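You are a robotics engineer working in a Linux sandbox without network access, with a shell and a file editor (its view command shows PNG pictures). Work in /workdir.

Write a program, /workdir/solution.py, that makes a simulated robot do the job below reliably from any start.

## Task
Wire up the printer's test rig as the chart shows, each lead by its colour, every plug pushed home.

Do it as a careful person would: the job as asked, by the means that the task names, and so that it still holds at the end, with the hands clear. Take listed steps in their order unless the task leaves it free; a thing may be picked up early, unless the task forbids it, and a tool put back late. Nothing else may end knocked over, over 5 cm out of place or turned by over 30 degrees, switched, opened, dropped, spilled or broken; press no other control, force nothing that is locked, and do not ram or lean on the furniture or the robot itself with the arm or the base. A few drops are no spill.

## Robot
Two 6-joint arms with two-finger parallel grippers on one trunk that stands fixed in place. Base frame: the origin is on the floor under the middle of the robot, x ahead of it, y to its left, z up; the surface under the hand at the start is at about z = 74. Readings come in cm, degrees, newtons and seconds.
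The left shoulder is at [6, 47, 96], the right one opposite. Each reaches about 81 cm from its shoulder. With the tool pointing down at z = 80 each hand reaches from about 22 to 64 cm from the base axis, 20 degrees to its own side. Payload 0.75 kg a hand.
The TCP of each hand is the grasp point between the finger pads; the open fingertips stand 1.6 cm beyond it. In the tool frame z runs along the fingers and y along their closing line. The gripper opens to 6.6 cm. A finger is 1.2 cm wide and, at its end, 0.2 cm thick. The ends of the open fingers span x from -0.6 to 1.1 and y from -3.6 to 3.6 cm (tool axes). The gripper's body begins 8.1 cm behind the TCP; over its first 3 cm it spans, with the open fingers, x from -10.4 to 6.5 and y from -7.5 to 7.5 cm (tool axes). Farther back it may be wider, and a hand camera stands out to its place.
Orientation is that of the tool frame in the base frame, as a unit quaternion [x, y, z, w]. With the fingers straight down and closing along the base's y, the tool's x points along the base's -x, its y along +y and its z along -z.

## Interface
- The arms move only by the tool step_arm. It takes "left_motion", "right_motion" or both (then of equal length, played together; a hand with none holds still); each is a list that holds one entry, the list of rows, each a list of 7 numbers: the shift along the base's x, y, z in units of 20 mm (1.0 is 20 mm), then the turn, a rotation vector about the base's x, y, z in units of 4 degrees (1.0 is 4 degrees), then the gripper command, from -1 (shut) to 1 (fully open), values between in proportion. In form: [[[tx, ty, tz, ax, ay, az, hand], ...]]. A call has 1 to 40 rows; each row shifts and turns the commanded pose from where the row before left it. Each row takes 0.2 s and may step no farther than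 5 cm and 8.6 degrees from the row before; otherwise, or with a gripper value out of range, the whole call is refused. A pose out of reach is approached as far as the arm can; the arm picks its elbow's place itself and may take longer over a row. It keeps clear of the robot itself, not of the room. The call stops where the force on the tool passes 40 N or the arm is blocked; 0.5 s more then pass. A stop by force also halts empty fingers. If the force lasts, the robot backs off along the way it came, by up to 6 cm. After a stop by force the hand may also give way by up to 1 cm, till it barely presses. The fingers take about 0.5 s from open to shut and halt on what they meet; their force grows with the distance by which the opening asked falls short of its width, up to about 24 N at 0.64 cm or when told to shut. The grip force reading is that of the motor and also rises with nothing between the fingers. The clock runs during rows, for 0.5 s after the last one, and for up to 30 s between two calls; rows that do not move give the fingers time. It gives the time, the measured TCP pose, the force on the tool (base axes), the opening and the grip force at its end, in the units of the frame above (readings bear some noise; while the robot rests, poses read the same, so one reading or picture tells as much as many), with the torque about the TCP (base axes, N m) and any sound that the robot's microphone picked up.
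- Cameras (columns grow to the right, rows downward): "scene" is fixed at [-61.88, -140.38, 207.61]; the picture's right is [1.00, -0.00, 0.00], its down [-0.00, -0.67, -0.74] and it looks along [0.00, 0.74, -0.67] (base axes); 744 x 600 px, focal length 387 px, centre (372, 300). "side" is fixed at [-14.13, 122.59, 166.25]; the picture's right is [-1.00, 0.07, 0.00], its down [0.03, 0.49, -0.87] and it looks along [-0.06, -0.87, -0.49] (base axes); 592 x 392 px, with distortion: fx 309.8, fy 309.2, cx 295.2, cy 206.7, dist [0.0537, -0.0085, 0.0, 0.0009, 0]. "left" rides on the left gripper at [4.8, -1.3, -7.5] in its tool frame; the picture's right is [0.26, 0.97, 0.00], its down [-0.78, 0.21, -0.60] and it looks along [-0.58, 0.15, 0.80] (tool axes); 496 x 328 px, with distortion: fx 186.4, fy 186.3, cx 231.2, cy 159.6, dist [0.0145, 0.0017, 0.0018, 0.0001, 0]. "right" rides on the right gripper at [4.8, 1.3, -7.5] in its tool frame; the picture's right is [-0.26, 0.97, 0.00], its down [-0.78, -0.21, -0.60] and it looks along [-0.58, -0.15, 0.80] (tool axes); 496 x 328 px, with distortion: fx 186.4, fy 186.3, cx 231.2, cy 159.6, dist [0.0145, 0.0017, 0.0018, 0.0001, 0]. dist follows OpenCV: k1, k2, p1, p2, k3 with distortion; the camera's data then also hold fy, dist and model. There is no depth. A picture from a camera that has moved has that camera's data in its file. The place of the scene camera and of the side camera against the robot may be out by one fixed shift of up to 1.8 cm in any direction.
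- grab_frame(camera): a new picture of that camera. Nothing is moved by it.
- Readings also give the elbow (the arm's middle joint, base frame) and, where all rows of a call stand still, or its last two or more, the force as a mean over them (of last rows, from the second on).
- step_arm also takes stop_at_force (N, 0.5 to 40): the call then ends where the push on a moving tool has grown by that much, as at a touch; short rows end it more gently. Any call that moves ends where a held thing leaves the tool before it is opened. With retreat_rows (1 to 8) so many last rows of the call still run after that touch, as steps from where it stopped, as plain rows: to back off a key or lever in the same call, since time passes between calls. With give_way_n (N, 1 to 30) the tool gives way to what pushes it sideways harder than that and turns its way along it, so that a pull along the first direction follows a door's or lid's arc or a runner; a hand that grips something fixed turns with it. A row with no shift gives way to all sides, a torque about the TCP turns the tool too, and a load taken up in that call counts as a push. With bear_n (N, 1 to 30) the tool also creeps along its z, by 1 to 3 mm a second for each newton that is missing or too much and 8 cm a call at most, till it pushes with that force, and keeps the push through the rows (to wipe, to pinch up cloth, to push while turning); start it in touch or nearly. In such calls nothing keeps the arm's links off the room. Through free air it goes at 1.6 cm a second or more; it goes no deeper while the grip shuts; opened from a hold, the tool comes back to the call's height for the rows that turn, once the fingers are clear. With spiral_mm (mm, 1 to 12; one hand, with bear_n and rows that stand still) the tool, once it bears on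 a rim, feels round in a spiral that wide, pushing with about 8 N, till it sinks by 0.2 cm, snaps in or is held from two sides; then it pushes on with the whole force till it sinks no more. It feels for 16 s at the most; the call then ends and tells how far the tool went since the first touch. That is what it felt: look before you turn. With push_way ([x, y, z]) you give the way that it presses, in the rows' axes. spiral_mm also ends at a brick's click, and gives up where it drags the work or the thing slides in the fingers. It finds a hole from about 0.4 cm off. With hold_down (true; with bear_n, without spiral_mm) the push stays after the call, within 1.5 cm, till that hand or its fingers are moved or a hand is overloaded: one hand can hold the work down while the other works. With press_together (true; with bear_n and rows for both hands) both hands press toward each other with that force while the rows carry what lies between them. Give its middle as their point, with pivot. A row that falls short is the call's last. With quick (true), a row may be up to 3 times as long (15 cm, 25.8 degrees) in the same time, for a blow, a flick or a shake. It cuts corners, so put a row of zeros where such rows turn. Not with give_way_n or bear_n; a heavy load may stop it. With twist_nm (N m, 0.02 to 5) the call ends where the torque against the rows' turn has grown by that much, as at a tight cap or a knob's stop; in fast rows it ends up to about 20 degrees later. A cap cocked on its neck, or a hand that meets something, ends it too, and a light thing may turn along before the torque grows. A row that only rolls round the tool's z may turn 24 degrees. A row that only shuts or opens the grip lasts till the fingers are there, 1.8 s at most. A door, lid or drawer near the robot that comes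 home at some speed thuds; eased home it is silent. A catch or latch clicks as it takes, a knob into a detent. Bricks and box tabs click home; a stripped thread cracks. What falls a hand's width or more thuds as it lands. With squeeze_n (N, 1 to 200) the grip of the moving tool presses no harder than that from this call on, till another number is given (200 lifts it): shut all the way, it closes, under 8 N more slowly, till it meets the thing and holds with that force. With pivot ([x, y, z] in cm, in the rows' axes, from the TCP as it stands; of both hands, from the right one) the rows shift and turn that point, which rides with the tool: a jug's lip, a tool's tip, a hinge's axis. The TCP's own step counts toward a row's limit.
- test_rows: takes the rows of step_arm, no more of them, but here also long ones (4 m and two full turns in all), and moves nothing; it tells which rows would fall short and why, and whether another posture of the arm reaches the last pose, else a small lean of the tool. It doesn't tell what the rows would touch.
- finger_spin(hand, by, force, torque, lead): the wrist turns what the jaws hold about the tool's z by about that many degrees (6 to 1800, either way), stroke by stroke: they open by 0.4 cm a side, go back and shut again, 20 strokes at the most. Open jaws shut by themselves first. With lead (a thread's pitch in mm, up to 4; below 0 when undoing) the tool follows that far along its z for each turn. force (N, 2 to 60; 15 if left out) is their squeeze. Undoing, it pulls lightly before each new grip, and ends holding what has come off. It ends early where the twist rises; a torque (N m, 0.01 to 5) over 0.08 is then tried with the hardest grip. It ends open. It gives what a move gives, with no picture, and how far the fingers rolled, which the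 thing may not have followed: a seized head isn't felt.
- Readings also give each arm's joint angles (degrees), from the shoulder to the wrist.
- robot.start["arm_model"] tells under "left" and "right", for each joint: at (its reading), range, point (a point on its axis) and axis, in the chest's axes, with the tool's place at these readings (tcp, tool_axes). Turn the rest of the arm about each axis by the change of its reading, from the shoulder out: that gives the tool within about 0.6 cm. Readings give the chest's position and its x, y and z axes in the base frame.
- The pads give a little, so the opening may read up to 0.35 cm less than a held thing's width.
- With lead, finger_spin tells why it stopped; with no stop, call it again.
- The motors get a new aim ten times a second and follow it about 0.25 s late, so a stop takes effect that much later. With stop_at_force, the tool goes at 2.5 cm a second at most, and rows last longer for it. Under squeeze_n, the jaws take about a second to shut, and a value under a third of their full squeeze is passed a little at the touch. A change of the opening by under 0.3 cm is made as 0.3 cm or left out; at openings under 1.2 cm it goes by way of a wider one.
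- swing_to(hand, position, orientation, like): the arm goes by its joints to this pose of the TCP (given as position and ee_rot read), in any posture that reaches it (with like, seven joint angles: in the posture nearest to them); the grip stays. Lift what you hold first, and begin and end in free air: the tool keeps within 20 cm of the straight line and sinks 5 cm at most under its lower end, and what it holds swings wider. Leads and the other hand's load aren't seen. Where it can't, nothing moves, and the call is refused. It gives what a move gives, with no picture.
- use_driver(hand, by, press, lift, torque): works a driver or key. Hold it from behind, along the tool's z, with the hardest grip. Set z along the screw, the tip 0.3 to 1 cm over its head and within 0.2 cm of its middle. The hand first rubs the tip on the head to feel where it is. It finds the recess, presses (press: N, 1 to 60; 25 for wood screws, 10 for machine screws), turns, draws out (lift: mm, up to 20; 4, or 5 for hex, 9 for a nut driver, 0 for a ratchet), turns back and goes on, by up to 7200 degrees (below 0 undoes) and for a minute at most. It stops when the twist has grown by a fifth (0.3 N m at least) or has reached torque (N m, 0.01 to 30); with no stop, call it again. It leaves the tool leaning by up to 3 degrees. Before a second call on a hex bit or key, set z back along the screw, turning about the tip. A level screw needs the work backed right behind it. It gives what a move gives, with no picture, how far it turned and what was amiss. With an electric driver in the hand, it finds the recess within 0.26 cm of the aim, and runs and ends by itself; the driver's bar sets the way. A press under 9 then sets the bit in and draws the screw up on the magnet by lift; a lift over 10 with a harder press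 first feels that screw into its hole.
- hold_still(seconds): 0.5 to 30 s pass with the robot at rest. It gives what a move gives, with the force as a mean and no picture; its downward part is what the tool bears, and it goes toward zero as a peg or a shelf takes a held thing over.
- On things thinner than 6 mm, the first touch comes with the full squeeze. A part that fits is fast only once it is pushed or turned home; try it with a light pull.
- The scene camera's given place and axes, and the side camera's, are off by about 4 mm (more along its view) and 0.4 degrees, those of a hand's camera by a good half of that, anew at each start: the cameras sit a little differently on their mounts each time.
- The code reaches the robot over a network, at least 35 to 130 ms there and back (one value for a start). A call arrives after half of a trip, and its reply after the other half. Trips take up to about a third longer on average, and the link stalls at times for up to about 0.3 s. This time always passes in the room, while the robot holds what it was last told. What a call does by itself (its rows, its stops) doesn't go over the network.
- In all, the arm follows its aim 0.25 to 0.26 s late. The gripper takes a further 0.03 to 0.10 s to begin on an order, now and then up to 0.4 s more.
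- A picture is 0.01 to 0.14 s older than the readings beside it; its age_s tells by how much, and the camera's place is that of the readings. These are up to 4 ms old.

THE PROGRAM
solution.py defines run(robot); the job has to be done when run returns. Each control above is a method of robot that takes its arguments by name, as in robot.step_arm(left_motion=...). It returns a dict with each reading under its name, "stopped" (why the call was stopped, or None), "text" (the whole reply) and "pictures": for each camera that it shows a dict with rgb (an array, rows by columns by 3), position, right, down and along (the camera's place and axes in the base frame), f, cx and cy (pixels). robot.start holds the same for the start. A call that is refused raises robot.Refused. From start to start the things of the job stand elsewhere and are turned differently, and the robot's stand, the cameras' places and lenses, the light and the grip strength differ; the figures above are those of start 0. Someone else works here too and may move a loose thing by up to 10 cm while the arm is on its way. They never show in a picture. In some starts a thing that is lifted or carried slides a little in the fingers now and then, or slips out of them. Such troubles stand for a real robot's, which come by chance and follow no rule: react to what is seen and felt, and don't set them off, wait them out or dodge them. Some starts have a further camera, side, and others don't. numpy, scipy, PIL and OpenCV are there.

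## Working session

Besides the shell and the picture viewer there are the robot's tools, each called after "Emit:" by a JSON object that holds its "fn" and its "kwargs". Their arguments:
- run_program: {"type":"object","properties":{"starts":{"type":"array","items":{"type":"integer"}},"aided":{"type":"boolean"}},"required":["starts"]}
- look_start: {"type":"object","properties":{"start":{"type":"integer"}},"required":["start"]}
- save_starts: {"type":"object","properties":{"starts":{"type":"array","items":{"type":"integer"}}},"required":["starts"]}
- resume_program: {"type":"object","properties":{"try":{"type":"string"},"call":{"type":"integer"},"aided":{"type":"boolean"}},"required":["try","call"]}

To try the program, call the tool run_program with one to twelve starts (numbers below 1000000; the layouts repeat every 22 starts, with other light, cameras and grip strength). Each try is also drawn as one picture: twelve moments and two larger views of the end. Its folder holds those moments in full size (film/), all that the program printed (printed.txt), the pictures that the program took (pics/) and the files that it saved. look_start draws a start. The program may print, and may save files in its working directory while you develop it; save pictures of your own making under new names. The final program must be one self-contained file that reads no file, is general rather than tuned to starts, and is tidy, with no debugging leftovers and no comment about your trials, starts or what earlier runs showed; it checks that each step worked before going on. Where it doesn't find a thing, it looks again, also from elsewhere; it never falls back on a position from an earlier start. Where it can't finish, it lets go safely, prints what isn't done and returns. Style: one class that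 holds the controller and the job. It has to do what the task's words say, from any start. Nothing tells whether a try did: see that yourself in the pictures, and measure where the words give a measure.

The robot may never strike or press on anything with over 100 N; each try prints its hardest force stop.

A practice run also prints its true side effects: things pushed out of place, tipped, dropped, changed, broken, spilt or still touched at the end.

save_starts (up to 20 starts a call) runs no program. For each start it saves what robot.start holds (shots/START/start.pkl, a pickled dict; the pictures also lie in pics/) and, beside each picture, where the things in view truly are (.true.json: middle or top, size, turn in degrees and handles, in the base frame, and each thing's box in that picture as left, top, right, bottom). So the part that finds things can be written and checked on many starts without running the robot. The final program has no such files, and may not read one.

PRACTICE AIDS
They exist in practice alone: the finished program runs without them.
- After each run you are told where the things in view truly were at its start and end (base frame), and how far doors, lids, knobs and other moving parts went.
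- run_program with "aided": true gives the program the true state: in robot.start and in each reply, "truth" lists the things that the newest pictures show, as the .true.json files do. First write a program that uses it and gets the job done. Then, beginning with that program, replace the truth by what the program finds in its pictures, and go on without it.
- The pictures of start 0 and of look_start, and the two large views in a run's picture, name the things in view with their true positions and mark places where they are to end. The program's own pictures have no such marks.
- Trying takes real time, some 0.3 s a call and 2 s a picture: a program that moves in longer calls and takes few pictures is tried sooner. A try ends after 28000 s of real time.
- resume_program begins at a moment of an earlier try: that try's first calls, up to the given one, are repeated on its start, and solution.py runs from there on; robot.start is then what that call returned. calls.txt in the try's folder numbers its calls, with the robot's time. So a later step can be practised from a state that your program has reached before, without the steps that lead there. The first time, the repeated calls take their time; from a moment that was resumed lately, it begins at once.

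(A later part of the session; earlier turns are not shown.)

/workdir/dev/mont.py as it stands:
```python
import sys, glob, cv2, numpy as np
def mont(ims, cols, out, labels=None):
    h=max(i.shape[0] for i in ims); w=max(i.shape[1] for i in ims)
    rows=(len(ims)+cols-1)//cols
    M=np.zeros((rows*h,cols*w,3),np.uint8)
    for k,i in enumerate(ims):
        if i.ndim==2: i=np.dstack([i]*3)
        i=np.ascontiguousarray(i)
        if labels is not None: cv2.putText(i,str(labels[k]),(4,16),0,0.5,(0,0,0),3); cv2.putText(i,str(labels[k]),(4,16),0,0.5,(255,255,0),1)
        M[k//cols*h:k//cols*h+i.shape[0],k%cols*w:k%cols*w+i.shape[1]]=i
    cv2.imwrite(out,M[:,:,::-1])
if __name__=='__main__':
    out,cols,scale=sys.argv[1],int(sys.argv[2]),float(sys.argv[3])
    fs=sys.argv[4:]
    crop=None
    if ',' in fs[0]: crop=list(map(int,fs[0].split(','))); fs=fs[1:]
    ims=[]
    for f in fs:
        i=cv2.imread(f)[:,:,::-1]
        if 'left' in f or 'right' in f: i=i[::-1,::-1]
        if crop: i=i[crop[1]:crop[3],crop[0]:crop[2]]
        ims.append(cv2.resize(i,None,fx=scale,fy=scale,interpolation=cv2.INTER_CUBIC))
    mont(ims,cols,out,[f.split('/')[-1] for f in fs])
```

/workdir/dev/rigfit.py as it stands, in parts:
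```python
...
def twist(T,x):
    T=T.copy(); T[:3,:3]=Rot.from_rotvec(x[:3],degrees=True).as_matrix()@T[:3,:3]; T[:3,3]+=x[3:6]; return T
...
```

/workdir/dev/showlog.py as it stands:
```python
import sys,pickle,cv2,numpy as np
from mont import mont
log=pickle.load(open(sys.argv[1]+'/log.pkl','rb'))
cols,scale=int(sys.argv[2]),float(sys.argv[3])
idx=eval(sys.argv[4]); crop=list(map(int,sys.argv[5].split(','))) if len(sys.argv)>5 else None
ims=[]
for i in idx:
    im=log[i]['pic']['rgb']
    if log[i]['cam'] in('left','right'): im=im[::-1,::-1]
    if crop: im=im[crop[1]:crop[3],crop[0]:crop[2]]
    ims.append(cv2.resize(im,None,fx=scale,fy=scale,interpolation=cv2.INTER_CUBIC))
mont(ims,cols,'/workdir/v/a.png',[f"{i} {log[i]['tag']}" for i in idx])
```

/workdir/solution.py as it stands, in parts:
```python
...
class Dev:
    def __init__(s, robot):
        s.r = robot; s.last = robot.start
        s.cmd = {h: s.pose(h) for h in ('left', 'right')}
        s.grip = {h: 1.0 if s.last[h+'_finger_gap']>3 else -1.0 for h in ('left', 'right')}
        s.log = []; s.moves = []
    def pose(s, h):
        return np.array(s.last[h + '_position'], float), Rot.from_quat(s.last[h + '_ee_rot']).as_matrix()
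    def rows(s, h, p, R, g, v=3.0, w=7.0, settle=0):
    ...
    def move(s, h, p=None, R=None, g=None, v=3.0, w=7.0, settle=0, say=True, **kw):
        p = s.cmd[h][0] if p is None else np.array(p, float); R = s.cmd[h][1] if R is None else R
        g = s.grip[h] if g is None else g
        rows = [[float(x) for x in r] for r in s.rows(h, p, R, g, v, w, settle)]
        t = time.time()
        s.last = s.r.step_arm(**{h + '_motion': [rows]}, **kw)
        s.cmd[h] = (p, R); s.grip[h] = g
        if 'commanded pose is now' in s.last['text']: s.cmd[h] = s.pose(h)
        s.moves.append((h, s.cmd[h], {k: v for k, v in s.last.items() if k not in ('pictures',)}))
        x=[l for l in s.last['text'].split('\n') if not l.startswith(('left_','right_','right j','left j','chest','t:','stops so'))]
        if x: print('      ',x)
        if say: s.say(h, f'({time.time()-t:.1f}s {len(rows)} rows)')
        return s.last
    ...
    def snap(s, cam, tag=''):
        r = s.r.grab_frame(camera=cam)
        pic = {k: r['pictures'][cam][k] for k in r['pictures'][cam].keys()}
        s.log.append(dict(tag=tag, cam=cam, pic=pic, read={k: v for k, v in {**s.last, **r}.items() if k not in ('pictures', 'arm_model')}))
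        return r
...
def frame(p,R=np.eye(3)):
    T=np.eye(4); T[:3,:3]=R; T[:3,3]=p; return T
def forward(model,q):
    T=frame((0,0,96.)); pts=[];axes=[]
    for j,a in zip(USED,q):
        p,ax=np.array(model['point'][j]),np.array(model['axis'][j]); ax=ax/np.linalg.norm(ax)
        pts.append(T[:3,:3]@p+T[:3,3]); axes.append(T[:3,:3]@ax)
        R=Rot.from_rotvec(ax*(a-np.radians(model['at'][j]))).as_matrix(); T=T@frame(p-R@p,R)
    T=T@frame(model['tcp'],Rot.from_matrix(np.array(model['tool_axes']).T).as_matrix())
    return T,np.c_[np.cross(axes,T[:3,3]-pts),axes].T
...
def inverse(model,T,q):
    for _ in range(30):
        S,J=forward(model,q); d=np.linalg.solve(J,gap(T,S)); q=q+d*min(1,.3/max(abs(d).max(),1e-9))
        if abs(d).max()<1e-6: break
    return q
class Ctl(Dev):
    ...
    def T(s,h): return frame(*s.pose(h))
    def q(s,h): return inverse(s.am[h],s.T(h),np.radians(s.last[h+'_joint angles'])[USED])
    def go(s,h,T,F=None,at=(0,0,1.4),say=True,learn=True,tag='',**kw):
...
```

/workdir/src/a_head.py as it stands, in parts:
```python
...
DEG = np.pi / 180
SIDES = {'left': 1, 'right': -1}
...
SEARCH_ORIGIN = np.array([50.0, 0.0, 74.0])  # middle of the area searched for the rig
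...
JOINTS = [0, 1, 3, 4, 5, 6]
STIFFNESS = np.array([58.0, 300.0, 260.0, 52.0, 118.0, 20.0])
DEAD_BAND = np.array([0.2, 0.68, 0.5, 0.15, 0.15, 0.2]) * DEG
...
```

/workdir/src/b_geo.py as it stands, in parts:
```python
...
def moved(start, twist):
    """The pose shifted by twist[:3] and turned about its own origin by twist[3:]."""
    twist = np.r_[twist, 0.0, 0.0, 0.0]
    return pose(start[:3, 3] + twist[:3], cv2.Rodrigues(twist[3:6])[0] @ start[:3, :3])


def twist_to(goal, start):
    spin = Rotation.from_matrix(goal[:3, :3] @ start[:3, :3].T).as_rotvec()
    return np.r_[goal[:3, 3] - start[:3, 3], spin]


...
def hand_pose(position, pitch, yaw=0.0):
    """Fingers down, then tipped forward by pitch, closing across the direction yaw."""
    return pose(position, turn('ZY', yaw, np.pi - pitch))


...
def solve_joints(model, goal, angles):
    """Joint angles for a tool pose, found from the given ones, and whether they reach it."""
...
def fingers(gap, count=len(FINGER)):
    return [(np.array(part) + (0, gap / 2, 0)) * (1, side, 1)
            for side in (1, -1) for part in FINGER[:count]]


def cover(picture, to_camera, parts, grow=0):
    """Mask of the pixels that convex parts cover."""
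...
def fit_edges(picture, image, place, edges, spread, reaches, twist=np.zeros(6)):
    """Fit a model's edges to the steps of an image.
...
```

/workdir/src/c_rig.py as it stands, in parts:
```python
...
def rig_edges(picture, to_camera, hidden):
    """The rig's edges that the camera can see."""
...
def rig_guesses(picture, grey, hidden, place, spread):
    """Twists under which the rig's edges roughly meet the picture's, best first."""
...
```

```bash
cd /workdir/src && cat > f_cls.py <<'E'


class Wiring:
    """Controls both arms and does the job."""

    def __init__(self, robot):
        self.robot, self.reading = robot, robot.start
        self.chest = pose(robot.start['chest position'], np.transpose(robot.start['chest axes']))
        self.arms = {}
        for index, hand in enumerate(SIDES):
            picture = robot.start['pictures'][hand]
            axes = np.transpose([picture[key] for key in ('right', 'down', 'along')])
            camera = pose(picture['position'], Rotation.from_matrix(axes).as_matrix())
            self.arms[hand] = SimpleNamespace(
                model=robot.start['arm_model'][hand], aim=self.read_pose(hand),
                gap=robot.start[hand + '_finger_gap'], sag=np.zeros(6), slack=np.zeros(6),
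                camera=inverse(self.read_pose(hand)) @ camera,
                errors=4 + 18 * index + np.arange(18))
        # Kalman filter over the rig's place and each arm's joint, tool and passing pose errors.
        arm = np.r_[np.full(6, 2 * DEG), np.full(3, 0.25), np.full(3, DEG), DRIFT]
        self.error = np.zeros(40)
        self.spread = np.diag(np.r_[4.0, 8.0, 0.5, 2 * DEG, arm, arm] ** 2)

    # ------------------------------------------------------------ where the hands are

    def read_pose(self, hand):
        rotation = Rotation.from_quat(self.reading[hand + '_ee_rot']).as_matrix()
        return pose(self.reading[hand + '_position'], rotation)

    def joints(self, hand):
        angles = np.radians(self.reading[hand + '_joint angles'])[JOINTS]
        goal = inverse(self.chest) @ self.read_pose(hand)
        return solve_joints(self.arms[hand].model, goal, angles)[0]

    def estimate(self, hand, angles):
        """The tool's true pose in the rig frame, and how the filter's state moves it."""
        tool, jacobian = forward(self.arms[hand].model, angles)
        tool = moved(self.chest @ tool, -SEARCH_ORIGIN)
        effect = np.zeros((6, len(self.error)))
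        effect[:3, :3], effect[:, 3] = np.eye(3), (-tool[1, 3], tool[0, 3], 0, 0, 0, 1)
        effect[:, self.arms[hand].errors] = np.c_[
            jacobian, np.kron(np.eye(2), tool[:3, :3]), np.eye(6)]
        return moved(tool, effect @ self.error), effect

    def tool(self, hand):
        return self.estimate(hand, self.joints(hand))[0]

    def joints_for(self, hand, goal, angles):
        """Joint angles that truly bring the tool to a pose in the rig frame, or None."""
        model = self.arms[hand].model
        for _ in range(40):
            miss = twist_to(goal, self.estimate(hand, angles)[0])
            step = np.linalg.lstsq(forward(model, angles)[1], miss, rcond=None)[0]
            size = np.abs(step).max()
            if size < 1e-4:
                return angles
            angles = angles + step * min(1.0, 0.25 / size)
        return None

    # ------------------------------------------------------------ moving

    def rows_to(self, hand, goal, speed):
        """Rows that take the commanded pose to a goal in the base frame."""
        arm = self.arms[hand]
        twist, arm.aim = twist_to(goal, arm.aim), goal
        count = 1 + int(max(np.linalg.norm(twist[:3]) / speed,
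                            np.linalg.norm(twist[3:]) / (8 * DEG)))
        row = np.r_[twist[:3] / 2 / count, twist[3:] / (4 * DEG) / count, arm.gap / 3.3 - 1]
        return [np.clip(row, -9, [9] * 6 + [1]).tolist()] * count

    def move(self, paths, speed=3.0, force=None):
        """Take each hand through its poses, allowing for the sag and friction of its joints.

        With force, the joints are also wound up so that the fingertips push just that way.
        """
        motions, plans = {}, {}
        for hand, path in paths.items():
            arm, rows = self.arms[hand], []
            angles, slack = self.joints(hand), arm.slack
            for goal in path:
                before, angles = (angles, slack), self.joints_for(hand, goal, angles)
                if angles is None:
                    raise Setback(f'the {hand} hand cannot reach a pose')
                slack = np.clip(slack + 6 * (angles - before[0]), -DEAD_BAND, DEAD_BAND)
                command = angles + arm.sag + slack
                if force is not None:
                    wrench = np.r_[force, np.cross(goal[:3, 2] * 1.4, force)] / 100
                    command += forward(arm.model, angles)[1].T @ wrench / STIFFNESS
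                rows += self.rows_to(hand, self.chest @ forward(arm.model, command)[0], speed)
            motions[hand], plans[hand] = rows, (self.read_pose(hand), *before, command)
        self.play(motions)
        for hand, (start, angles, slack, command) in plans.items():
            arm, now = self.arms[hand], self.joints(hand)
            arm.slack = np.clip(slack + 6 * (now - angles), -DEAD_BAND, DEAD_BAND)
            if force is None and not self.reading['stopped']:
                arm.sag += 0.7 * (command - now - arm.slack - arm.sag)
            travel = np.linalg.norm(twist_to(self.read_pose(hand), start) * (1, 1, 1, 15, 15, 15))
            keep, passing = np.exp(-travel / 25), arm.errors[12:]
            self.error[passing] *= keep
            self.spread[passing] *= keep
            self.spread[:, passing] *= keep
            self.spread[passing, passing] += (1 - keep ** 2) * DRIFT ** 2

    def play(self, motions):
        length = max(map(len, motions.values()))
        self.reading = self.robot.step_arm(**{
            hand + '_motion': [rows + [[0.0] * 6 + rows[-1][6:]] * (length - len(rows))]
            for hand, rows in motions.items()})
        if 'commanded pose is now' in self.reading['text']:
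            for hand in motions:
                self.arms[hand].aim = self.read_pose(hand)

    # ------------------------------------------------------------ looking

    def look(self, hand):
        """Take a hand picture, and correct the hand's pose by the rig's edges in it."""
        arm, gap = self.arms[hand], self.reading[hand + '_finger_gap']
        picture = self.robot.grab_frame(camera=hand)['pictures'][hand]
        grey = cv2.GaussianBlur(picture['rgb'].astype(np.float32).mean(2), (0, 0), 0.7)
        hidden = cover(picture, inverse(arm.camera), fingers(gap), 6)
        tool, effect = self.estimate(hand, self.joints(hand))
        spread = effect @ self.spread @ effect.T + np.diag((DRIFT / 5) ** 2)

        def place(twist):
            return inverse(moved(tool, twist) @ arm.camera)

        def edges(to_camera):
            return rig_edges(picture, to_camera, hidden)

        lost = np.trace(spread[3:, 3:]) > (3 * DEG) ** 2
        guesses = rig_guesses(picture, grey, hidden, place, spread) if lost else []
        fit = max((fit_edges(picture, grey, place, edges, spread, (6, 5, 4, 3, 2, 2), guess)
                   for guess in (np.zeros(6), *guesses)), key=lambda fit: fit.share * fit.count)
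        fixed = fit.share > 0.8 and fit.count > 150 if lost else fit.share > 0.55 and fit.count > 25
        if fixed:
            gain = self.spread @ effect.T @ np.linalg.inv(spread)
            self.error += gain @ fit.twist
            self.spread -= gain @ (spread - fit.spread) @ gain.T
            tool = moved(tool, fit.twist)
        return SimpleNamespace(hand=hand, picture=picture, grey=grey, hidden=hidden, gap=gap, fit=fit,
                               tool=tool, to_camera=inverse(tool @ arm.camera), fixed=fixed)
E
cat >> a_head.py <<'E'
DRIFT = np.r_[np.full(3, 0.12), np.full(3, 0.4 * DEG)]
Setback = RuntimeError
E
cd /workdir/dev && cat > spy.py <<'E'


import pickle as _pickle, time as _time
np.set_printoptions(precision=2, suppress=True, linewidth=200)
class Spy(Wiring):
    def __init__(s, robot):
        s.log = []; s.tag = ''; super().__init__(robot); s.truth = robot.start.get('truth')
        grab = robot.grab_frame
        class R:
            def __getattr__(_, k): return getattr(robot, k)
            def grab_frame(_, **kw):
                r = grab(**kw); s.truth = r.get('truth'); return r
        s.robot = R()
    def look(s, hand, *a, **k):
        import sys
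        v = super().look(hand, *a, **k); f = v.fit; tag = s.tag or sys._getframe(1).f_code.co_name
        s.log.append(dict(tag=tag, cam=hand, pic={k: v.picture[k] for k in v.picture.keys()}, tool=v.tool, camera=s.arms[hand].camera.copy(), gap=v.gap, fit=vars(f), truth=s.truth, error=s.error.copy(), q=s.joints(hand),
                          read={k: x for k, x in s.reading.items() if k not in ('pictures', 'truth', 'arm_model')}))
        print(f"   [{len(s.log)-1}] {tag} {hand[0]} {v.tool[:3,3]} fit {f.share:.2f} {f.count} {f.twist[:3]} {(f.twist[3:]/DEG).round(1)}")
        return v
    def save(s):
        _pickle.dump(s.log, open('log.pkl', 'wb')); _pickle.dump({k: v for k, v in s.robot.start.items() if k != 'pictures'}, open('start.pkl', 'wb'))
E
cat > e8.py <<'E'
def run(robot):
    w = Spy(robot); P = lambda x, y, z, p, yaw=0: hand_pose((x, y, z), p * DEG, yaw * DEG)
    try:
        w.tag = 'find'; w.move({h: [P(-14, 15 * s, 20, 22)] for h, s in SIDES.items()})
        for h in ('right', 'left'): w.look(h)
        mid = w.error[1]
        for h in SIDES: w.arms[h].gap = 2.4
        w.move({h: [P(-11, mid + 16 * s, 13, 20)] for h, s in SIDES.items()})
        for h in SIDES: w.look(h)
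        w.tag = 'fingers'; w.move({h: [P(-14, mid + 24 * s, 8, -20)] for h, s in SIDES.items()})
        for h in SIDES: w.look(h); w.arms[h].gap = 6.6
        w.tag = 'survey'
        for yl, yr in ((31, -6), (18, -18), (6, -31)):
            w.move({'left': [P(-15, yl + mid * .5, 15, 5)], 'right': [P(-15, yr + mid * .5, 15, 5)]})
            for h in SIDES: w.look(h)
        T = {(t['name'], tuple(t['centre'])): t for l in w.log for t in l['truth'] if 'plug' in t['name']}
        T = sorted(T.values(), key=lambda t: -t['centre'][1]); w.tag = 'above'
        for h, o in (('left', 'right'), ('right', 'left')):
            w.move({o: [P(-18, mid + 38 * SIDES[o], 20, 0)]}); w.arms[h].gap = 3.0
            for t in T:
                if t['centre'][1] * SIDES[h] > 0:
                    yaw = t['yaw'] + 90 if t['centre'][2] < 74.75 else 10; c = np.array(t['centre']) - SEARCH_ORIGIN + w.error[:3]
                    g = P(c[0] - np.cos(yaw * DEG), c[1] - np.sin(yaw * DEG), 6, 28 if abs(t['centre'][1]) < 18 else 16, yaw)
                    q = w.joints_for(h, g, w.joints(h))
                    if q is None or q[1] > 62 * DEG or c[0] > -3: continue
                    w.move({h: [g]}); w.look(h)
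            w.move({h: [moved(w.tool(h), (-3, 0, 5))]})
        print('rig', SEARCH_ORIGIN - w.error[:3], w.error[3] / DEG)
    finally:
        w.save(); print(' ' * 2500)
E
cat > mk.sh <<'E'
#!/bin/bash
cd /workdir && cat src/[a-y]_*.py dev/spy.py dev/$1.py > solution.py && python3 -m py_compile solution.py
E
chmod +x mk.sh; ./mk.sh e8
```

```text
(no output)
```

Emit:
{"fn": "run_program", "kwargs": {"starts": [1,7,10,11,13,19], "aided": true}}

```text
start 1: the program ran to its end; ended at 37 s after 42 calls; force stops 0; side effects: none; picture: runs/010_start1/film.png
truly, at the start (base frame, cm): black lead middle [31.2, 3.1, 74.3]; black plug middle [41.3, 9.4, 74.6], turned -70.0 degrees; black plug middle [43.0, 4.7, 74.6], turned -73.0 degrees; blue lead middle [26.2, 13.3, 74.3]; blue plug middle [35.0, 21.4, 74.6], turned -60.0 degrees; blue plug middle [37.5, 17.0, 74.6], turned -60.0 degrees; green lead middle [28.8, -12.7, 74.3]; green plug middle [39.8, -17.1, 74.6], turned -123.0 degrees; green plug middle [37.1, -21.2, 74.6], turned -123.0 degrees; red lead middle [30.3, -38.2, 74.3]; red plug middle [41.4, -33.4, 74.6], turned -79.0 degrees; red plug middle [42.3, -38.4, 74.6], turned -79.0 degrees; yellow lead middle [30.1, -4.5, 74.4]; yellow plug middle [42.3, -3.2, 74.6], turned -95.0 degrees; yellow plug middle [41.5, -8.1, 74.6], turned -95.0 degrees; wiring chart middle [68.1, -14.4, 87.3], turned -89.0 degrees
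truly, at the end (base frame, cm): black lead middle [31.2, 3.1, 74.3]; black plug middle [41.3, 9.4, 74.6], turned -70.0 degrees; black plug middle [43.0, 4.7, 74.6], turned -73.0 degrees; blue lead middle [26.2, 13.3, 74.3]; blue plug middle [35.0, 21.4, 74.6], turned -60.0 degrees; blue plug middle [37.5, 17.0, 74.6], turned -60.0 degrees; green lead middle [28.8, -12.7, 74.3]; green plug middle [39.8, -17.1, 74.6], turned -123.0 degrees; green plug middle [37.1, -21.2, 74.6], turned -123.0 degrees; red lead middle [30.3, -38.2, 74.3]; red plug middle [41.4, -33.4, 74.6], turned -79.0 degrees; red plug middle [42.3, -38.4, 74.6], turned -79.0 degrees; yellow lead middle [30.1, -4.6, 74.4]; yellow plug middle [42.2, -4.1, 74.6], turned -98.0 degrees; yellow plug middle [41.5, -8.1, 74.6], turned -95.0 degrees; carriage wheel middle [28.0, 40.0, 74.5], turned -90.0 degrees

start 7: the program ran to its end; ended at 36 s after 38 calls; force stops 0; side effects: none; picture: runs/010_start7/film.png
truly, at the start (base frame, cm): black lead middle [38.1, 16.3, 74.4]; black plug middle [48.0, 22.8, 74.6], turned -68.0 degrees; black plug middle [50.0, 18.2, 74.6], turned -68.0 degrees; blue lead middle [33.5, 45.6, 74.3]; blue plug middle [45.3, 44.6, 74.6], turned -107.0 degrees; blue plug middle [43.8, 39.8, 74.6], turned -107.0 degrees; green lead middle [28.2, -4.6, 74.3]; green plug middle [37.9, 2.2, 74.6], turned -67.0 degrees; green plug middle [39.9, -2.4, 74.6], turned -67.0 degrees; red lead middle [37.9, -17.6, 74.3]; red plug middle [49.0, -13.0, 74.6], turned -79.0 degrees; red plug middle [50.0, -17.9, 74.6], turned -79.0 degrees; yellow lead middle [35.3, 12.0, 74.3]; yellow plug middle [47.3, 13.1, 74.6], turned -96.0 degrees; yellow plug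 middle [46.7, 8.1, 74.6], turned -96.0 degrees; star nut middle [45.5, -36.5, 74.6], turned -70.0 degrees
truly, at the end (base frame, cm): black lead middle [38.1, 16.3, 74.4]; black plug middle [48.0, 22.8, 74.6], turned -68.0 degrees; black plug middle [50.0, 18.2, 74.6], turned -68.0 degrees; blue lead middle [33.5, 45.6, 74.3]; blue plug middle [45.3, 44.6, 74.6], turned -107.0 degrees; blue plug middle [43.8, 39.8, 74.6], turned -107.0 degrees; green lead middle [28.2, -4.6, 74.3]; green plug middle [37.9, 2.2, 74.6], turned -67.0 degrees; green plug middle [39.9, -2.4, 74.6], turned -67.0 degrees; red lead middle [37.9, -17.6, 74.3]; red plug middle [49.0, -13.0, 74.6], turned -79.0 degrees; red plug middle [50.0, -17.9, 74.6], turned -79.0 degrees; yellow lead middle [35.3, 12.0, 74.3]; yellow plug middle [47.3, 13.1, 74.6], turned -96.0 degrees; yellow plug middle [46.7, 8.1, 74.6], turned -96.0 degrees; thumb nut middle [41.5, 57.0, 74.5], turned -90.0 degrees

start 10: the program ran to its end; ended at 32 s after 38 calls; force stops 0; side effects: none; picture: runs/010_start10/film.png
truly, at the start (base frame, cm): black lead middle [34.7, 15.4, 74.3]; black plug middle [45.8, 11.7, 74.6], turned -124.0 degrees; black plug middle [43.6, 7.2, 74.6], turned -121.0 degrees; blue lead middle [26.7, 25.4, 74.3]; blue plug middle [38.1, 21.4, 74.6], turned -121.0 degrees; blue plug middle [34.8, 16.7, 74.6], turned -125.0 degrees; green lead middle [34.4, -21.9, 74.4]; green plug middle [43.6, -14.4, 74.6], turned -59.0 degrees; green plug middle [44.7, -16.8, 74.6], turned -53.0 degrees; red lead middle [38.6, -25.0, 74.4]; red plug middle [50.7, -23.1, 74.6], turned -90.0 degrees; red plug middle [50.1, -28.3, 74.6], turned -94.0 degrees; yellow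 lead middle [35.1, -0.2, 74.3]; yellow plug middle [47.2, -1.0, 74.6], turned -106.0 degrees; yellow plug middle [45.8, -5.8, 74.6], turned -106.0 degrees
truly, at the end (base frame, cm): black lead middle [34.7, 15.4, 74.3]; black plug middle [45.8, 11.7, 74.6], turned -124.0 degrees; black plug middle [43.6, 7.2, 74.6], turned -121.0 degrees; blue lead middle [26.7, 25.4, 74.3]; blue plug middle [38.1, 21.4, 74.6], turned -121.0 degrees; blue plug middle [34.8, 16.7, 74.6], turned -125.0 degrees; green lead middle [34.4, -21.9, 74.4]; green plug middle [43.6, -14.4, 74.6], turned -59.0 degrees; green plug middle [44.7, -16.8, 74.6], turned -53.0 degrees; red lead middle [38.6, -25.0, 74.4]; red plug middle [50.7, -23.1, 74.6], turned -90.0 degrees; red plug middle [50.1, -28.3, 74.6], turned -94.0 degrees; yellow lead middle [35.1, -0.2, 74.3]; yellow plug middle [47.2, -1.0, 74.6], turned -106.0 degrees; yellow plug middle [45.8, -5.8, 74.6], turned -106.0 degrees; carriage wheel middle [33.0, 45.0, 74.5], turned -90.0 degrees

start 11: the program ran to its end; ended at 35 s after 42 calls; force stops 0; side effects: none; picture: runs/010_start11/film.png
truly, at the start (base frame, cm): black lead middle [33.3, 16.7, 74.3]; black plug middle [41.5, 25.4, 74.6], turned -55.0 degrees; black plug middle [44.3, 21.3, 74.6], turned -56.0 degrees; blue lead middle [39.5, 27.6, 74.2]; blue plug middle [48.8, 27.2, 74.6], turned -73.0 degrees; blue plug middle [50.3, 22.4, 74.6], turned -73.0 degrees; green lead middle [38.6, -4.2, 74.4]; green plug middle [50.5, -5.2, 74.6], turned -106.0 degrees; green plug middle [49.0, -10.0, 74.6], turned -107.0 degrees; red lead middle [32.3, -19.3, 74.3]; red plug middle [42.8, -13.4, 74.6], turned -73.0 degrees; red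 plug middle [44.3, -18.2, 74.6], turned -73.0 degrees; yellow lead middle [32.4, 1.8, 74.4]; yellow plug middle [43.3, 7.0, 74.6], turned -72.0 degrees; yellow plug middle [43.3, 5.2, 74.6], turned -60.0 degrees; star nut middle [45.5, -41.5, 74.6], turned -70.0 degrees
truly, at the end (base frame, cm): black lead middle [33.3, 16.7, 74.3]; black plug middle [41.5, 25.4, 74.6], turned -55.0 degrees; black plug middle [44.3, 21.3, 74.6], turned -56.0 degrees; blue lead middle [39.5, 27.6, 74.2]; blue plug middle [48.8, 27.2, 74.6], turned -73.0 degrees; blue plug middle [50.3, 22.4, 74.6], turned -73.0 degrees; green lead middle [38.6, -4.3, 74.4]; green plug middle [50.5, -5.4, 74.6], turned -104.0 degrees; green plug middle [49.0, -10.0, 74.6], turned -107.0 degrees; red lead middle [32.3, -19.3, 74.3]; red plug middle [42.8, -13.4, 74.6], turned -73.0 degrees; red plug middle [44.3, -18.2, 74.6], turned -73.0 degrees; yellow lead middle [32.4, 1.7, 74.4]; yellow plug middle [43.3, 7.0, 74.6], turned -72.0 degrees; yellow plug middle [43.3, 5.2, 74.6], turned -59.0 degrees; thumb nut middle [41.5, 52.0, 74.5], turned -90.0 degrees

start 13: the program ran to its end; ended at 38 s after 42 calls; force stops 0; side effects: none; picture: runs/010_start13/film.png
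truly, at the start (base frame, cm): black lead middle [27.1, 7.8, 74.4]; black plug middle [38.0, 13.4, 74.6], turned -74.0 degrees; black plug middle [38.7, 8.3, 74.6], turned -72.0 degrees; blue lead middle [36.5, 32.6, 74.3]; blue plug middle [48.4, 33.1, 74.6], turned -100.0 degrees; blue plug middle [47.6, 28.1, 74.6], turned -100.0 degrees; green lead middle [32.3, 0.0, 74.5]; green plug middle [43.2, -5.3, 74.6], turned -129.0 degrees; green plug middle [39.8, -9.1, 74.6], turned -126.0 degrees; red lead middle [34.7, -22.6, 74.3]; red plug middle [46.5, -25.0, 74.6], turned -114.0 degrees; red plug middle [44.5, -29.6, 74.6], turned -114.0 degrees; yellow lead middle [35.9, 0.2, 74.4]; yellow plug middle [46.2, 6.4, 74.6], turned -72.0 degrees; yellow plug middle [47.9, 1.8, 74.6], turned -70.0 degrees; star nut middle [45.5, -46.5, 74.6], turned -70.0 degrees
truly, at the end (base frame, cm): black lead middle [27.1, 7.8, 74.4]; black plug middle [38.0, 13.4, 74.6], turned -74.0 degrees; black plug middle [38.7, 8.3, 74.6], turned -72.0 degrees; blue lead middle [36.5, 32.6, 74.3]; blue plug middle [48.4, 33.1, 74.6], turned -100.0 degrees; blue plug middle [47.6, 28.1, 74.6], turned -100.0 degrees; green lead middle [32.3, 0.0, 74.5]; green plug middle [43.2, -5.3, 74.6], turned -129.0 degrees; green plug middle [39.8, -9.1, 74.6], turned -126.0 degrees; red lead middle [34.7, -22.6, 74.3]; red plug middle [46.5, -25.0, 74.6], turned -114.0 degrees; red plug middle [44.5, -29.6, 74.6], turned -114.0 degrees; yellow lead middle [35.9, 0.2, 74.4]; yellow plug middle [46.2, 6.4, 74.6], turned -72.0 degrees; yellow plug middle [47.9, 1.8, 74.6], turned -70.0 degrees; star nut middle [45.5, -46.5, 74.6], turned -70.0 degrees

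start 19: the program ran to its end; ended at 35 s after 40 calls; force stops 0; side effects: none; picture: runs/010_start19/film.png
truly, at the start (base frame, cm): black lead middle [26.8, 8.6, 74.4]; black plug middle [38.6, 6.9, 74.6], turned -110.0 degrees; black plug middle [36.9, 2.3, 74.6], turned -111.0 degrees; blue lead middle [40.0, 30.5, 74.3]; blue plug middle [50.8, 25.5, 74.6], turned -127.0 degrees; blue plug middle [47.8, 21.5, 74.6], turned -127.0 degrees; green lead middle [33.9, -9.9, 75.6]; green plug middle [44.9, -5.9, 74.8], turned -159.0 degrees; green plug middle [45.4, -9.2, 74.8], turned -90.0 degrees; red lead middle [32.7, -13.9, 74.4]; red plug middle [44.2, -17.6, 74.6], turned -119.0 degrees; red plug middle [41.9, -21.7, 74.6], turned -118.0 degrees; yellow lead middle [34.5, 8.1, 74.3]; yellow plug middle [46.3, 5.6, 74.6], turned -114.0 degrees; yellow plug middle [44.3, 1.0, 74.6], turned -114.0 degrees
truly, at the end (base frame, cm): black lead middle [26.8, 8.6, 74.4]; black plug middle [38.6, 6.9, 74.6], turned -110.0 degrees; black plug middle [36.9, 2.3, 74.6], turned -111.0 degrees; blue lead middle [40.0, 30.5, 74.3]; blue plug middle [50.8, 25.5, 74.6], turned -127.0 degrees; blue plug middle [47.8, 21.5, 74.6], turned -127.0 degrees; green lead middle [33.9, -9.9, 75.6]; green plug middle [44.9, -5.9, 74.8], turned -159.0 degrees; green plug middle [45.4, -9.2, 74.8], turned -90.0 degrees; red lead middle [32.7, -13.9, 74.4]; red plug middle [44.2, -17.6, 74.6], turned -119.0 degrees; red plug middle [41.9, -21.7, 74.6], turned -118.0 degrees; yellow lead middle [34.5, 8.1, 74.3]; yellow plug middle [46.3, 5.6, 74.6], turned -114.0 degrees; yellow plug middle [44.3, 1.0, 74.6], turned -114.0 degrees; thumb nut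 middle [41.5, 47.0, 74.5], turned -90.0 degrees
```

```bash
cd /workdir; for s in 1 13 19; do cut -c1-150 runs/010_start$s/printed.txt; done; grep -h rig runs/010*/printed.txt; python3 dev/showlog.py runs/010_start13 3 1.2 "range(15)"
```

```text
   [0] find r [-11.43  -7.52  21.13] fit 0.96 306 [2.65 7.5  0.48] [-0.9  3.6 -0.5]
   [1] find l [-11.92  23.26  20.9 ] fit 0.98 203 [-0.89  0.2   0.49] [-1.7  2.8  0. ]
   [2] find l [-11.51  24.68  12.77] fit 0.74 73 [-0.32  0.01 -0.09] [-0.5  0.7 -0.3]
   [3] find r [-11.68  -8.14  12.21] fit 0.97 150 [-0.37  0.02 -0.04] [0.1 0.5 0.3]
   [4] fingers l [-13.96  32.37   8.11] fit 1.00 17 [-0.23 -0.39  0.07] [-0.6  0.4 -0.4]
   [5] fingers r [-14.1  -15.41   8.23] fit 1.00 51 [-0.09  0.29  0.19] [0.4 0.4 0.1]
   [6] survey l [-14.78  34.95  15.53] fit 1.00 28 [-0.11 -0.13  0.07] [-0.3  0.2 -0.3]
   [7] survey r [-15.    -1.94  15.42] fit 0.98 122 [ 0.02 -0.01  0.16] [-0.  -0.2 -0. ]
   [8] survey l [-15.4   22.16  14.5 ] fit 0.97 86 [-0.13 -0.11  0.07] [-0.  -0.   0.1]
   [9] survey r [-14.83 -13.76  15.08] fit 0.97 98 [-0.02 -0.02 -0.01] [-0.   0.1  0.1]
   [10] survey l [-15.18  10.32  14.62] fit 0.98 96 [-0.02  0.    0.16] [ 0.1  0.1 -0.1]
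   [11] survey r [-14.84 -26.88  15.38] fit 1.00 71 [ 0.11 -0.06  0.08] [-0.1 -0.2 -0. ]
   [12] above l [-12.86  29.01   6.33] fit 0.21 2 [0.09 0.   0.05] [-0.  -0.3 -0. ]
   [13] above l [-11.12  25.15   5.76] fit 0.84 33 [-0.49  0.09 -0.02] [ 0.8  0.6 -0.3]
   [14] above l [-7.08 17.63  5.56] fit 0.71 32 [-0.11 -0.09 -0.13] [0.  0.2 0.1]
   [15] above l [-5.24 13.05  5.74] fit 0.89 51 [-0.09 -0.01 -0.03] [-0.   0.2  0.3]
   [16] above r [-6.7   4.91  3.93] fit 1.00 84 [-0.48  0.05 -0.38] [-0.   0.4 -0.1]
   [17] above r [-6.66  0.19  5.49] fit 0.95 109 [-0.11 -0.    0.02] [0.2 0.3 0.1]
   [18] above r [-8.26 -8.16  6.16] fit 0.94 88 [ 0.02  0.06 -0.09] [-0.9  0.3 -0. ]
   [19] above r [-10.76 -12.12   6.43] fit 0.93 84 [-0.05  0.07  0.03] [-0.2  0.2  0. ]
   [20] above r [ -6.87 -25.5    6.38] fit 1.00 45 [-0.17 -0.16 -0.2 ] [ 0.5  0.3 -0.2]
   [21] above r [ -5.91 -30.28   5.79] fit 0.95 37 [ 0.02 -0.07 -0.12] [-0.1 -0.   0.1]
rig [47.28 -8.29 72.89] 0.2621746693707733
                                                                                                                                                      
   [0] find r [-16.77 -16.95  21.23] fit 0.98 238 [-2.76 -1.56  1.12] [ 1.5  1.5 -0.7]
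   [1] find l [-16.91  13.5   19.95] fit 0.99 175 [-0.61 -0.    0.12] [0.3 1.9 1. ]
   [2] find l [-11.38  13.99  12.69] fit 0.96 136 [-0.25  0.02 -0.1 ] [-0.1  0.4 -0. ]
   [3] find r [-12.05 -17.86  12.54] fit 0.98 137 [-0.54 -0.02 -0.26] [-0.1  0.5  0.5]
   [4] fingers l [-13.79  22.21   8.28] fit 0.97 35 [ 0.09  0.12 -0.07] [ 0.3 -0.2  0. ]
   [5] fingers r [-14.31 -26.     7.94] fit 0.91 47 [-0.19 -0.09  0.03] [-0.5 -0.3 -0. ]
   [6] survey l [-15.33  29.72  15.16] fit 1.00 53 [-0.14  0.01  0.04] [ 0.1 -0.1 -0. ]
   [7] survey r [-15.09  -7.25  15.04] fit 0.99 118 [0.05 0.02 0.08] [0.2 0.  0.1]
   [8] survey l [-15.07  17.44  14.67] fit 0.98 85 [-0.05 -0.02  0.02] [-0.2 -0.2 -0. ]
   [9] survey r [-14.82 -18.7   15.19] fit 0.97 106 [ 0.02 -0.04  0.02] [ 0.  -0.1  0.2]
   [10] survey l [-15.13   4.78  14.76] fit 1.00 110 [-0.   -0.03  0.05] [-0.  0.  0.]
   [11] survey r [-14.58 -31.83  15.23] fit 0.99 52 [ 0.12 -0.08  0.03] [-0.3 -0.2 -0.2]
   [12] above l [-5.03 31.36  6.68] fit 0.97 35 [-0.09  0.09 -0.26] [-0.1  0.4  0.1]
   [13] above l [-6.61 26.36  5.43] fit 1.00 26 [-0.03  0.03  0.01] [ 0.  -0.   0.1]
   [14] above l [-15.46  10.91   5.97] fit 0.95 51 [-0.1   0.02 -0.04] [0.4 0.1 0. ]
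   [15] above l [-15.14   5.94   6.02] fit 0.99 53 [-0.1  -0.06  0.02] [-0.1  0.1 -0.1]
   [16] above l [-7.85  4.32  5.81] fit 1.00 72 [ 0.04 -0.05  0.01] [ 0.   0.5 -0. ]
   [17] above l [-6.12 -0.44  5.6 ] fit 1.00 77 [ 0.02 -0.03 -0.02] [ 0.   0.2 -0. ]
   [18] above r [-10.32  -7.12   5.04] fit 0.49 48 [-0.11 -0.   -0.07] [ 0.8  0.7 -0.7]
   [19] above r [-13.66 -10.85   5.78] fit 0.52 52 [-0.25  0.03 -0.14] [-0.1  0.8 -0.4]
   [20] above r [ -7.93 -26.46   5.95] fit 0.94 70 [-0.45  0.06 -0.36] [-0.5  0.5  0.3]
   [21] above r [ -9.05 -31.09   6.27] fit 1.00 32 [-0.03 -0.05  0.01] [-0.  0. -0.]
rig [52.84  2.05 72.95] -0.40151188002105176
                                                                                                                                                      
   [0] find r [-16.77 -17.09  21.16] fit 0.97 220 [-2.42 -1.78  0.46] [ 1.5  2.3 -0.2]
   [1] find l [-16.03  13.74  20.36] fit 0.94 192 [-0.35  0.7   0.27] [ 1.5  1.8 -0.4]
   [2] find l [-11.52  14.15  12.56] fit 0.90 124 [-0.27 -0.05 -0.14] [ 0.2  0.5 -0. ]
   [3] find r [-11.67 -18.67  11.96] fit 0.94 107 [-0.37 -0.13 -0.16] [-0.   0.4  0.2]
   [4] fingers l [-14.09  21.53   8.27] fit 0.91 36 [-0.31 -0.19 -0.07] [-0.4  0.1 -0. ]
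   [5] fingers r [-14.16 -26.19   7.75] fit 0.95 47 [-0.28  0.11 -0.03] [0.1 0.  0.1]
   [6] survey l [-14.72  29.83  15.67] fit 0.99 51 [-0.04  0.11  0.06] [ 0.2 -0.2  0.3]
   [7] survey r [-15.18  -6.99  14.6 ] fit 0.99 123 [-0.03  0.06  0.07] [ 0.1 -0.1 -0. ]
   [8] survey l [-15.04  16.95  14.67] fit 0.97 83 [ 0.06 -0.03  0.02] [-0.1 -0.1 -0.3]
   [9] survey r [-15.05 -18.84  15.34] fit 0.98 111 [-0.   -0.01 -0.01] [ 0.2 -0.  -0.1]
   [10] survey l [-15.05   5.04  14.64] fit 0.98 106 [ 0.07 -0.01  0.09] [-0.1  0.2  0. ]
   [11] survey r [-14.64 -31.94  15.41] fit 1.00 47 [ 0.11 -0.03  0.02] [-0.2 -0.2 -0. ]
   [12] above l [-5.06 19.66  6.76] fit 0.92 68 [-0.14  0.04 -0.28] [-0.5  0.5 -0. ]
   [13] above l [-15.16   4.71   5.63] fit 0.92 84 [-0.24 -0.16  0.14] [-0.5  0.  -0.2]
   [14] above l [-7.1   4.37  5.34] fit 0.94 71 [ 0.02 -0.02 -0.07] [-0.1  0.4 -0. ]
   [15] above l [-16.41   0.38   5.73] fit 0.91 79 [-0.05 -0.    0.08] [-0.  -0.  -0.2]
   [16] above l [-9.2  -0.67  5.84] fit 0.95 79 [ 0.02 -0.06  0.01] [-0.2  0.3  0.1]
   [17] above r [-9.45 -8.56  4.91] fit 0.90 66 [-0.41 -0.06 -0.09] [ 0.3  0.5 -0.2]
   [18] above r [ -7.89 -11.73   5.53] fit 0.87 68 [-0.02 -0.03  0.  ] [-0.2  0.3 -0. ]
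   [19] above r [ -8.97 -19.37   6.07] fit 0.93 73 [-0.07 -0.11 -0.12] [-0.5  0.5  0.3]
   [20] above r [-11.28 -23.46   6.21] fit 0.92 52 [-0.02 -0.01  0.03] [ 0.1 -0.   0.2]
rig [52.35  2.26 73.01] -0.4909272663392803
                                                                                                                                                      
rig [47.28 -8.29 72.89] 0.2621746693707733
rig [52.27 -3.65 73.08] 0.8478104922152024
rig [54.34 10.53 73.56] -1.2465505753482689
rig [52.84  2.05 72.95] -0.40151188002105176
rig [52.35  2.26 73.01] -0.4909272663392803
rig [52.64 11.72 72.87] 0.4608639713876053
```

View /workdir/v/a.png

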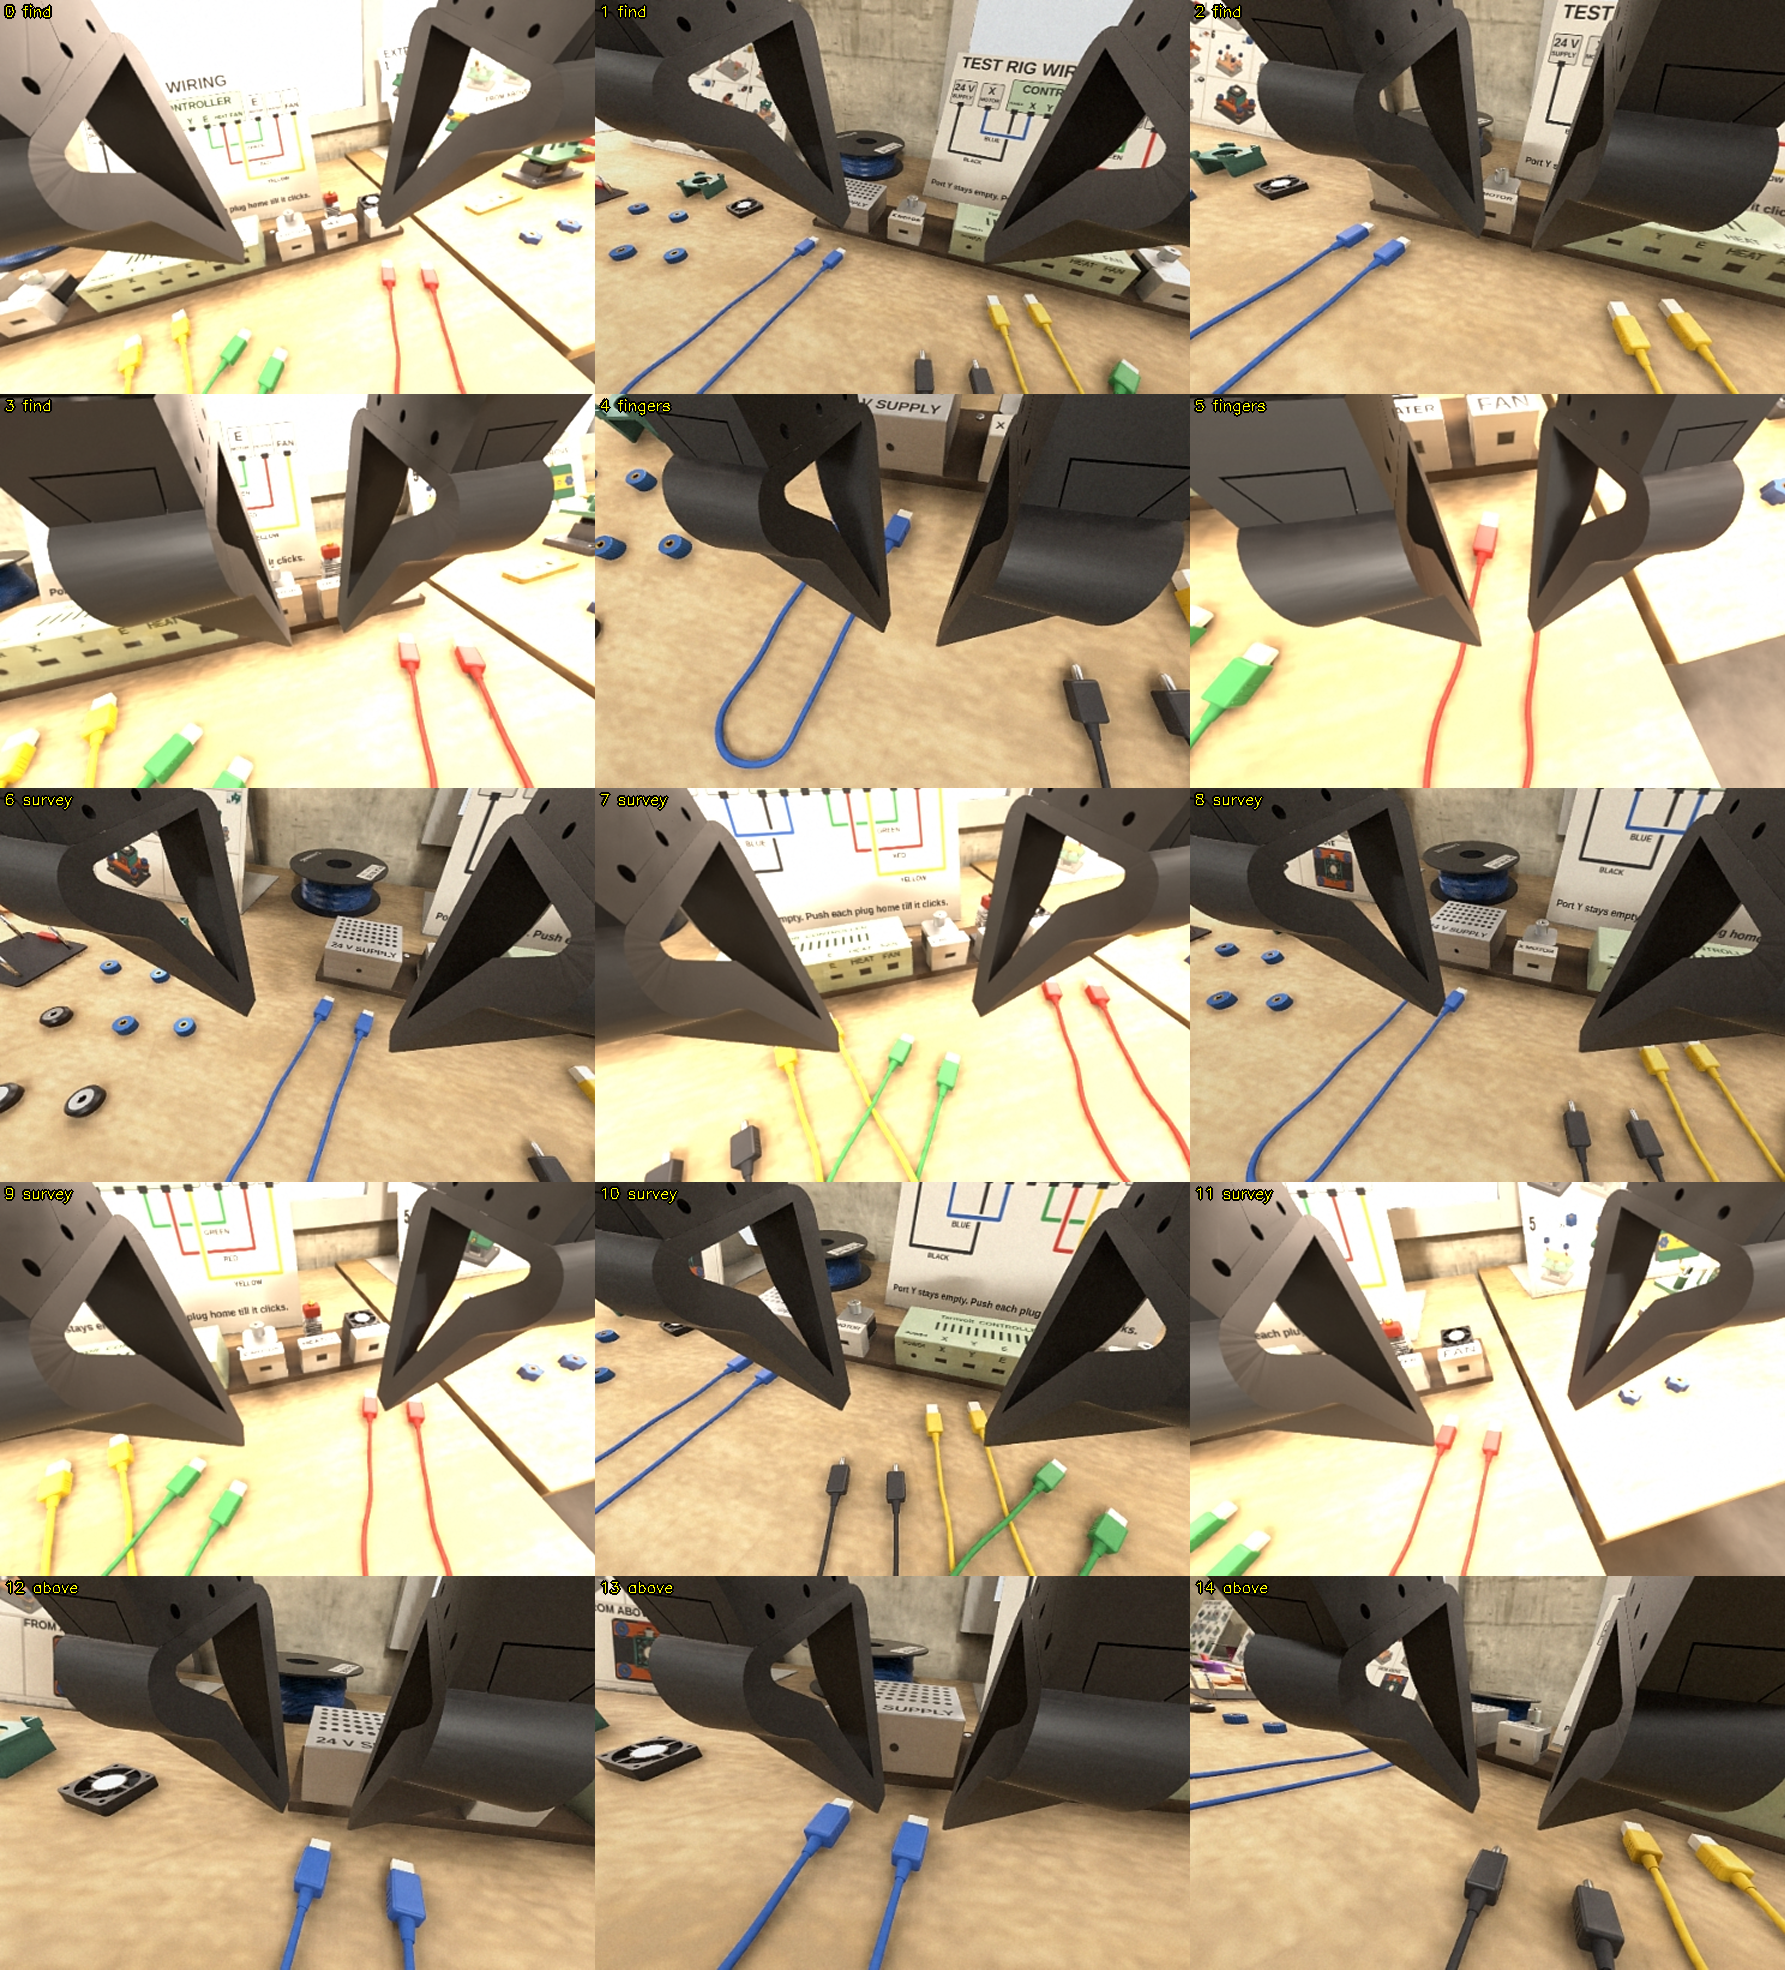

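```bash
cd /workdir/dev && python3 - <<'E'
s=open('spy.py').read()
s=s.replace("s.log = []; s.tag","s.log = []; s.moves = []; s.tag")
s=s.replace("    def save(s):\n","""    def play(s, motions, **k):
        aims = {h: s.arms[h].aim for h in motions}; super().play(motions, **k); s.truth = s.reading.get('truth') or s.truth
        x = [l for l in s.reading['text'].split('\\n') if not l.startswith(('left_', 'right_', 'right j', 'left j', 'chest', 't:', 'stops so'))]
        if x: print('      !!', [l[:130] for l in x])
        for h in motions: s.moves.append(dict(h=h, aim=aims[h], T=s.read_pose(h), q=s.joints(h), F=s.reading[h + '_wrist_force'], stop=s.reading['stopped'], n=len(s.log), rows=len(motions[h])))
    def save(s):
        _pickle.dump(s.moves, open('moves.pkl', 'wb'))
""")
open('spy.py','w').write(s)
s=open('e8.py').read()
s=s.replace("w.move({h: [g]}); w.look(h)","w.move({h: [moved(g,(0,0,2))]}); w.move({h: [g]}); w.look(h)")
open('e8.py','w').write(s)
E
./mk.sh e8
```

```text
(no output)
```

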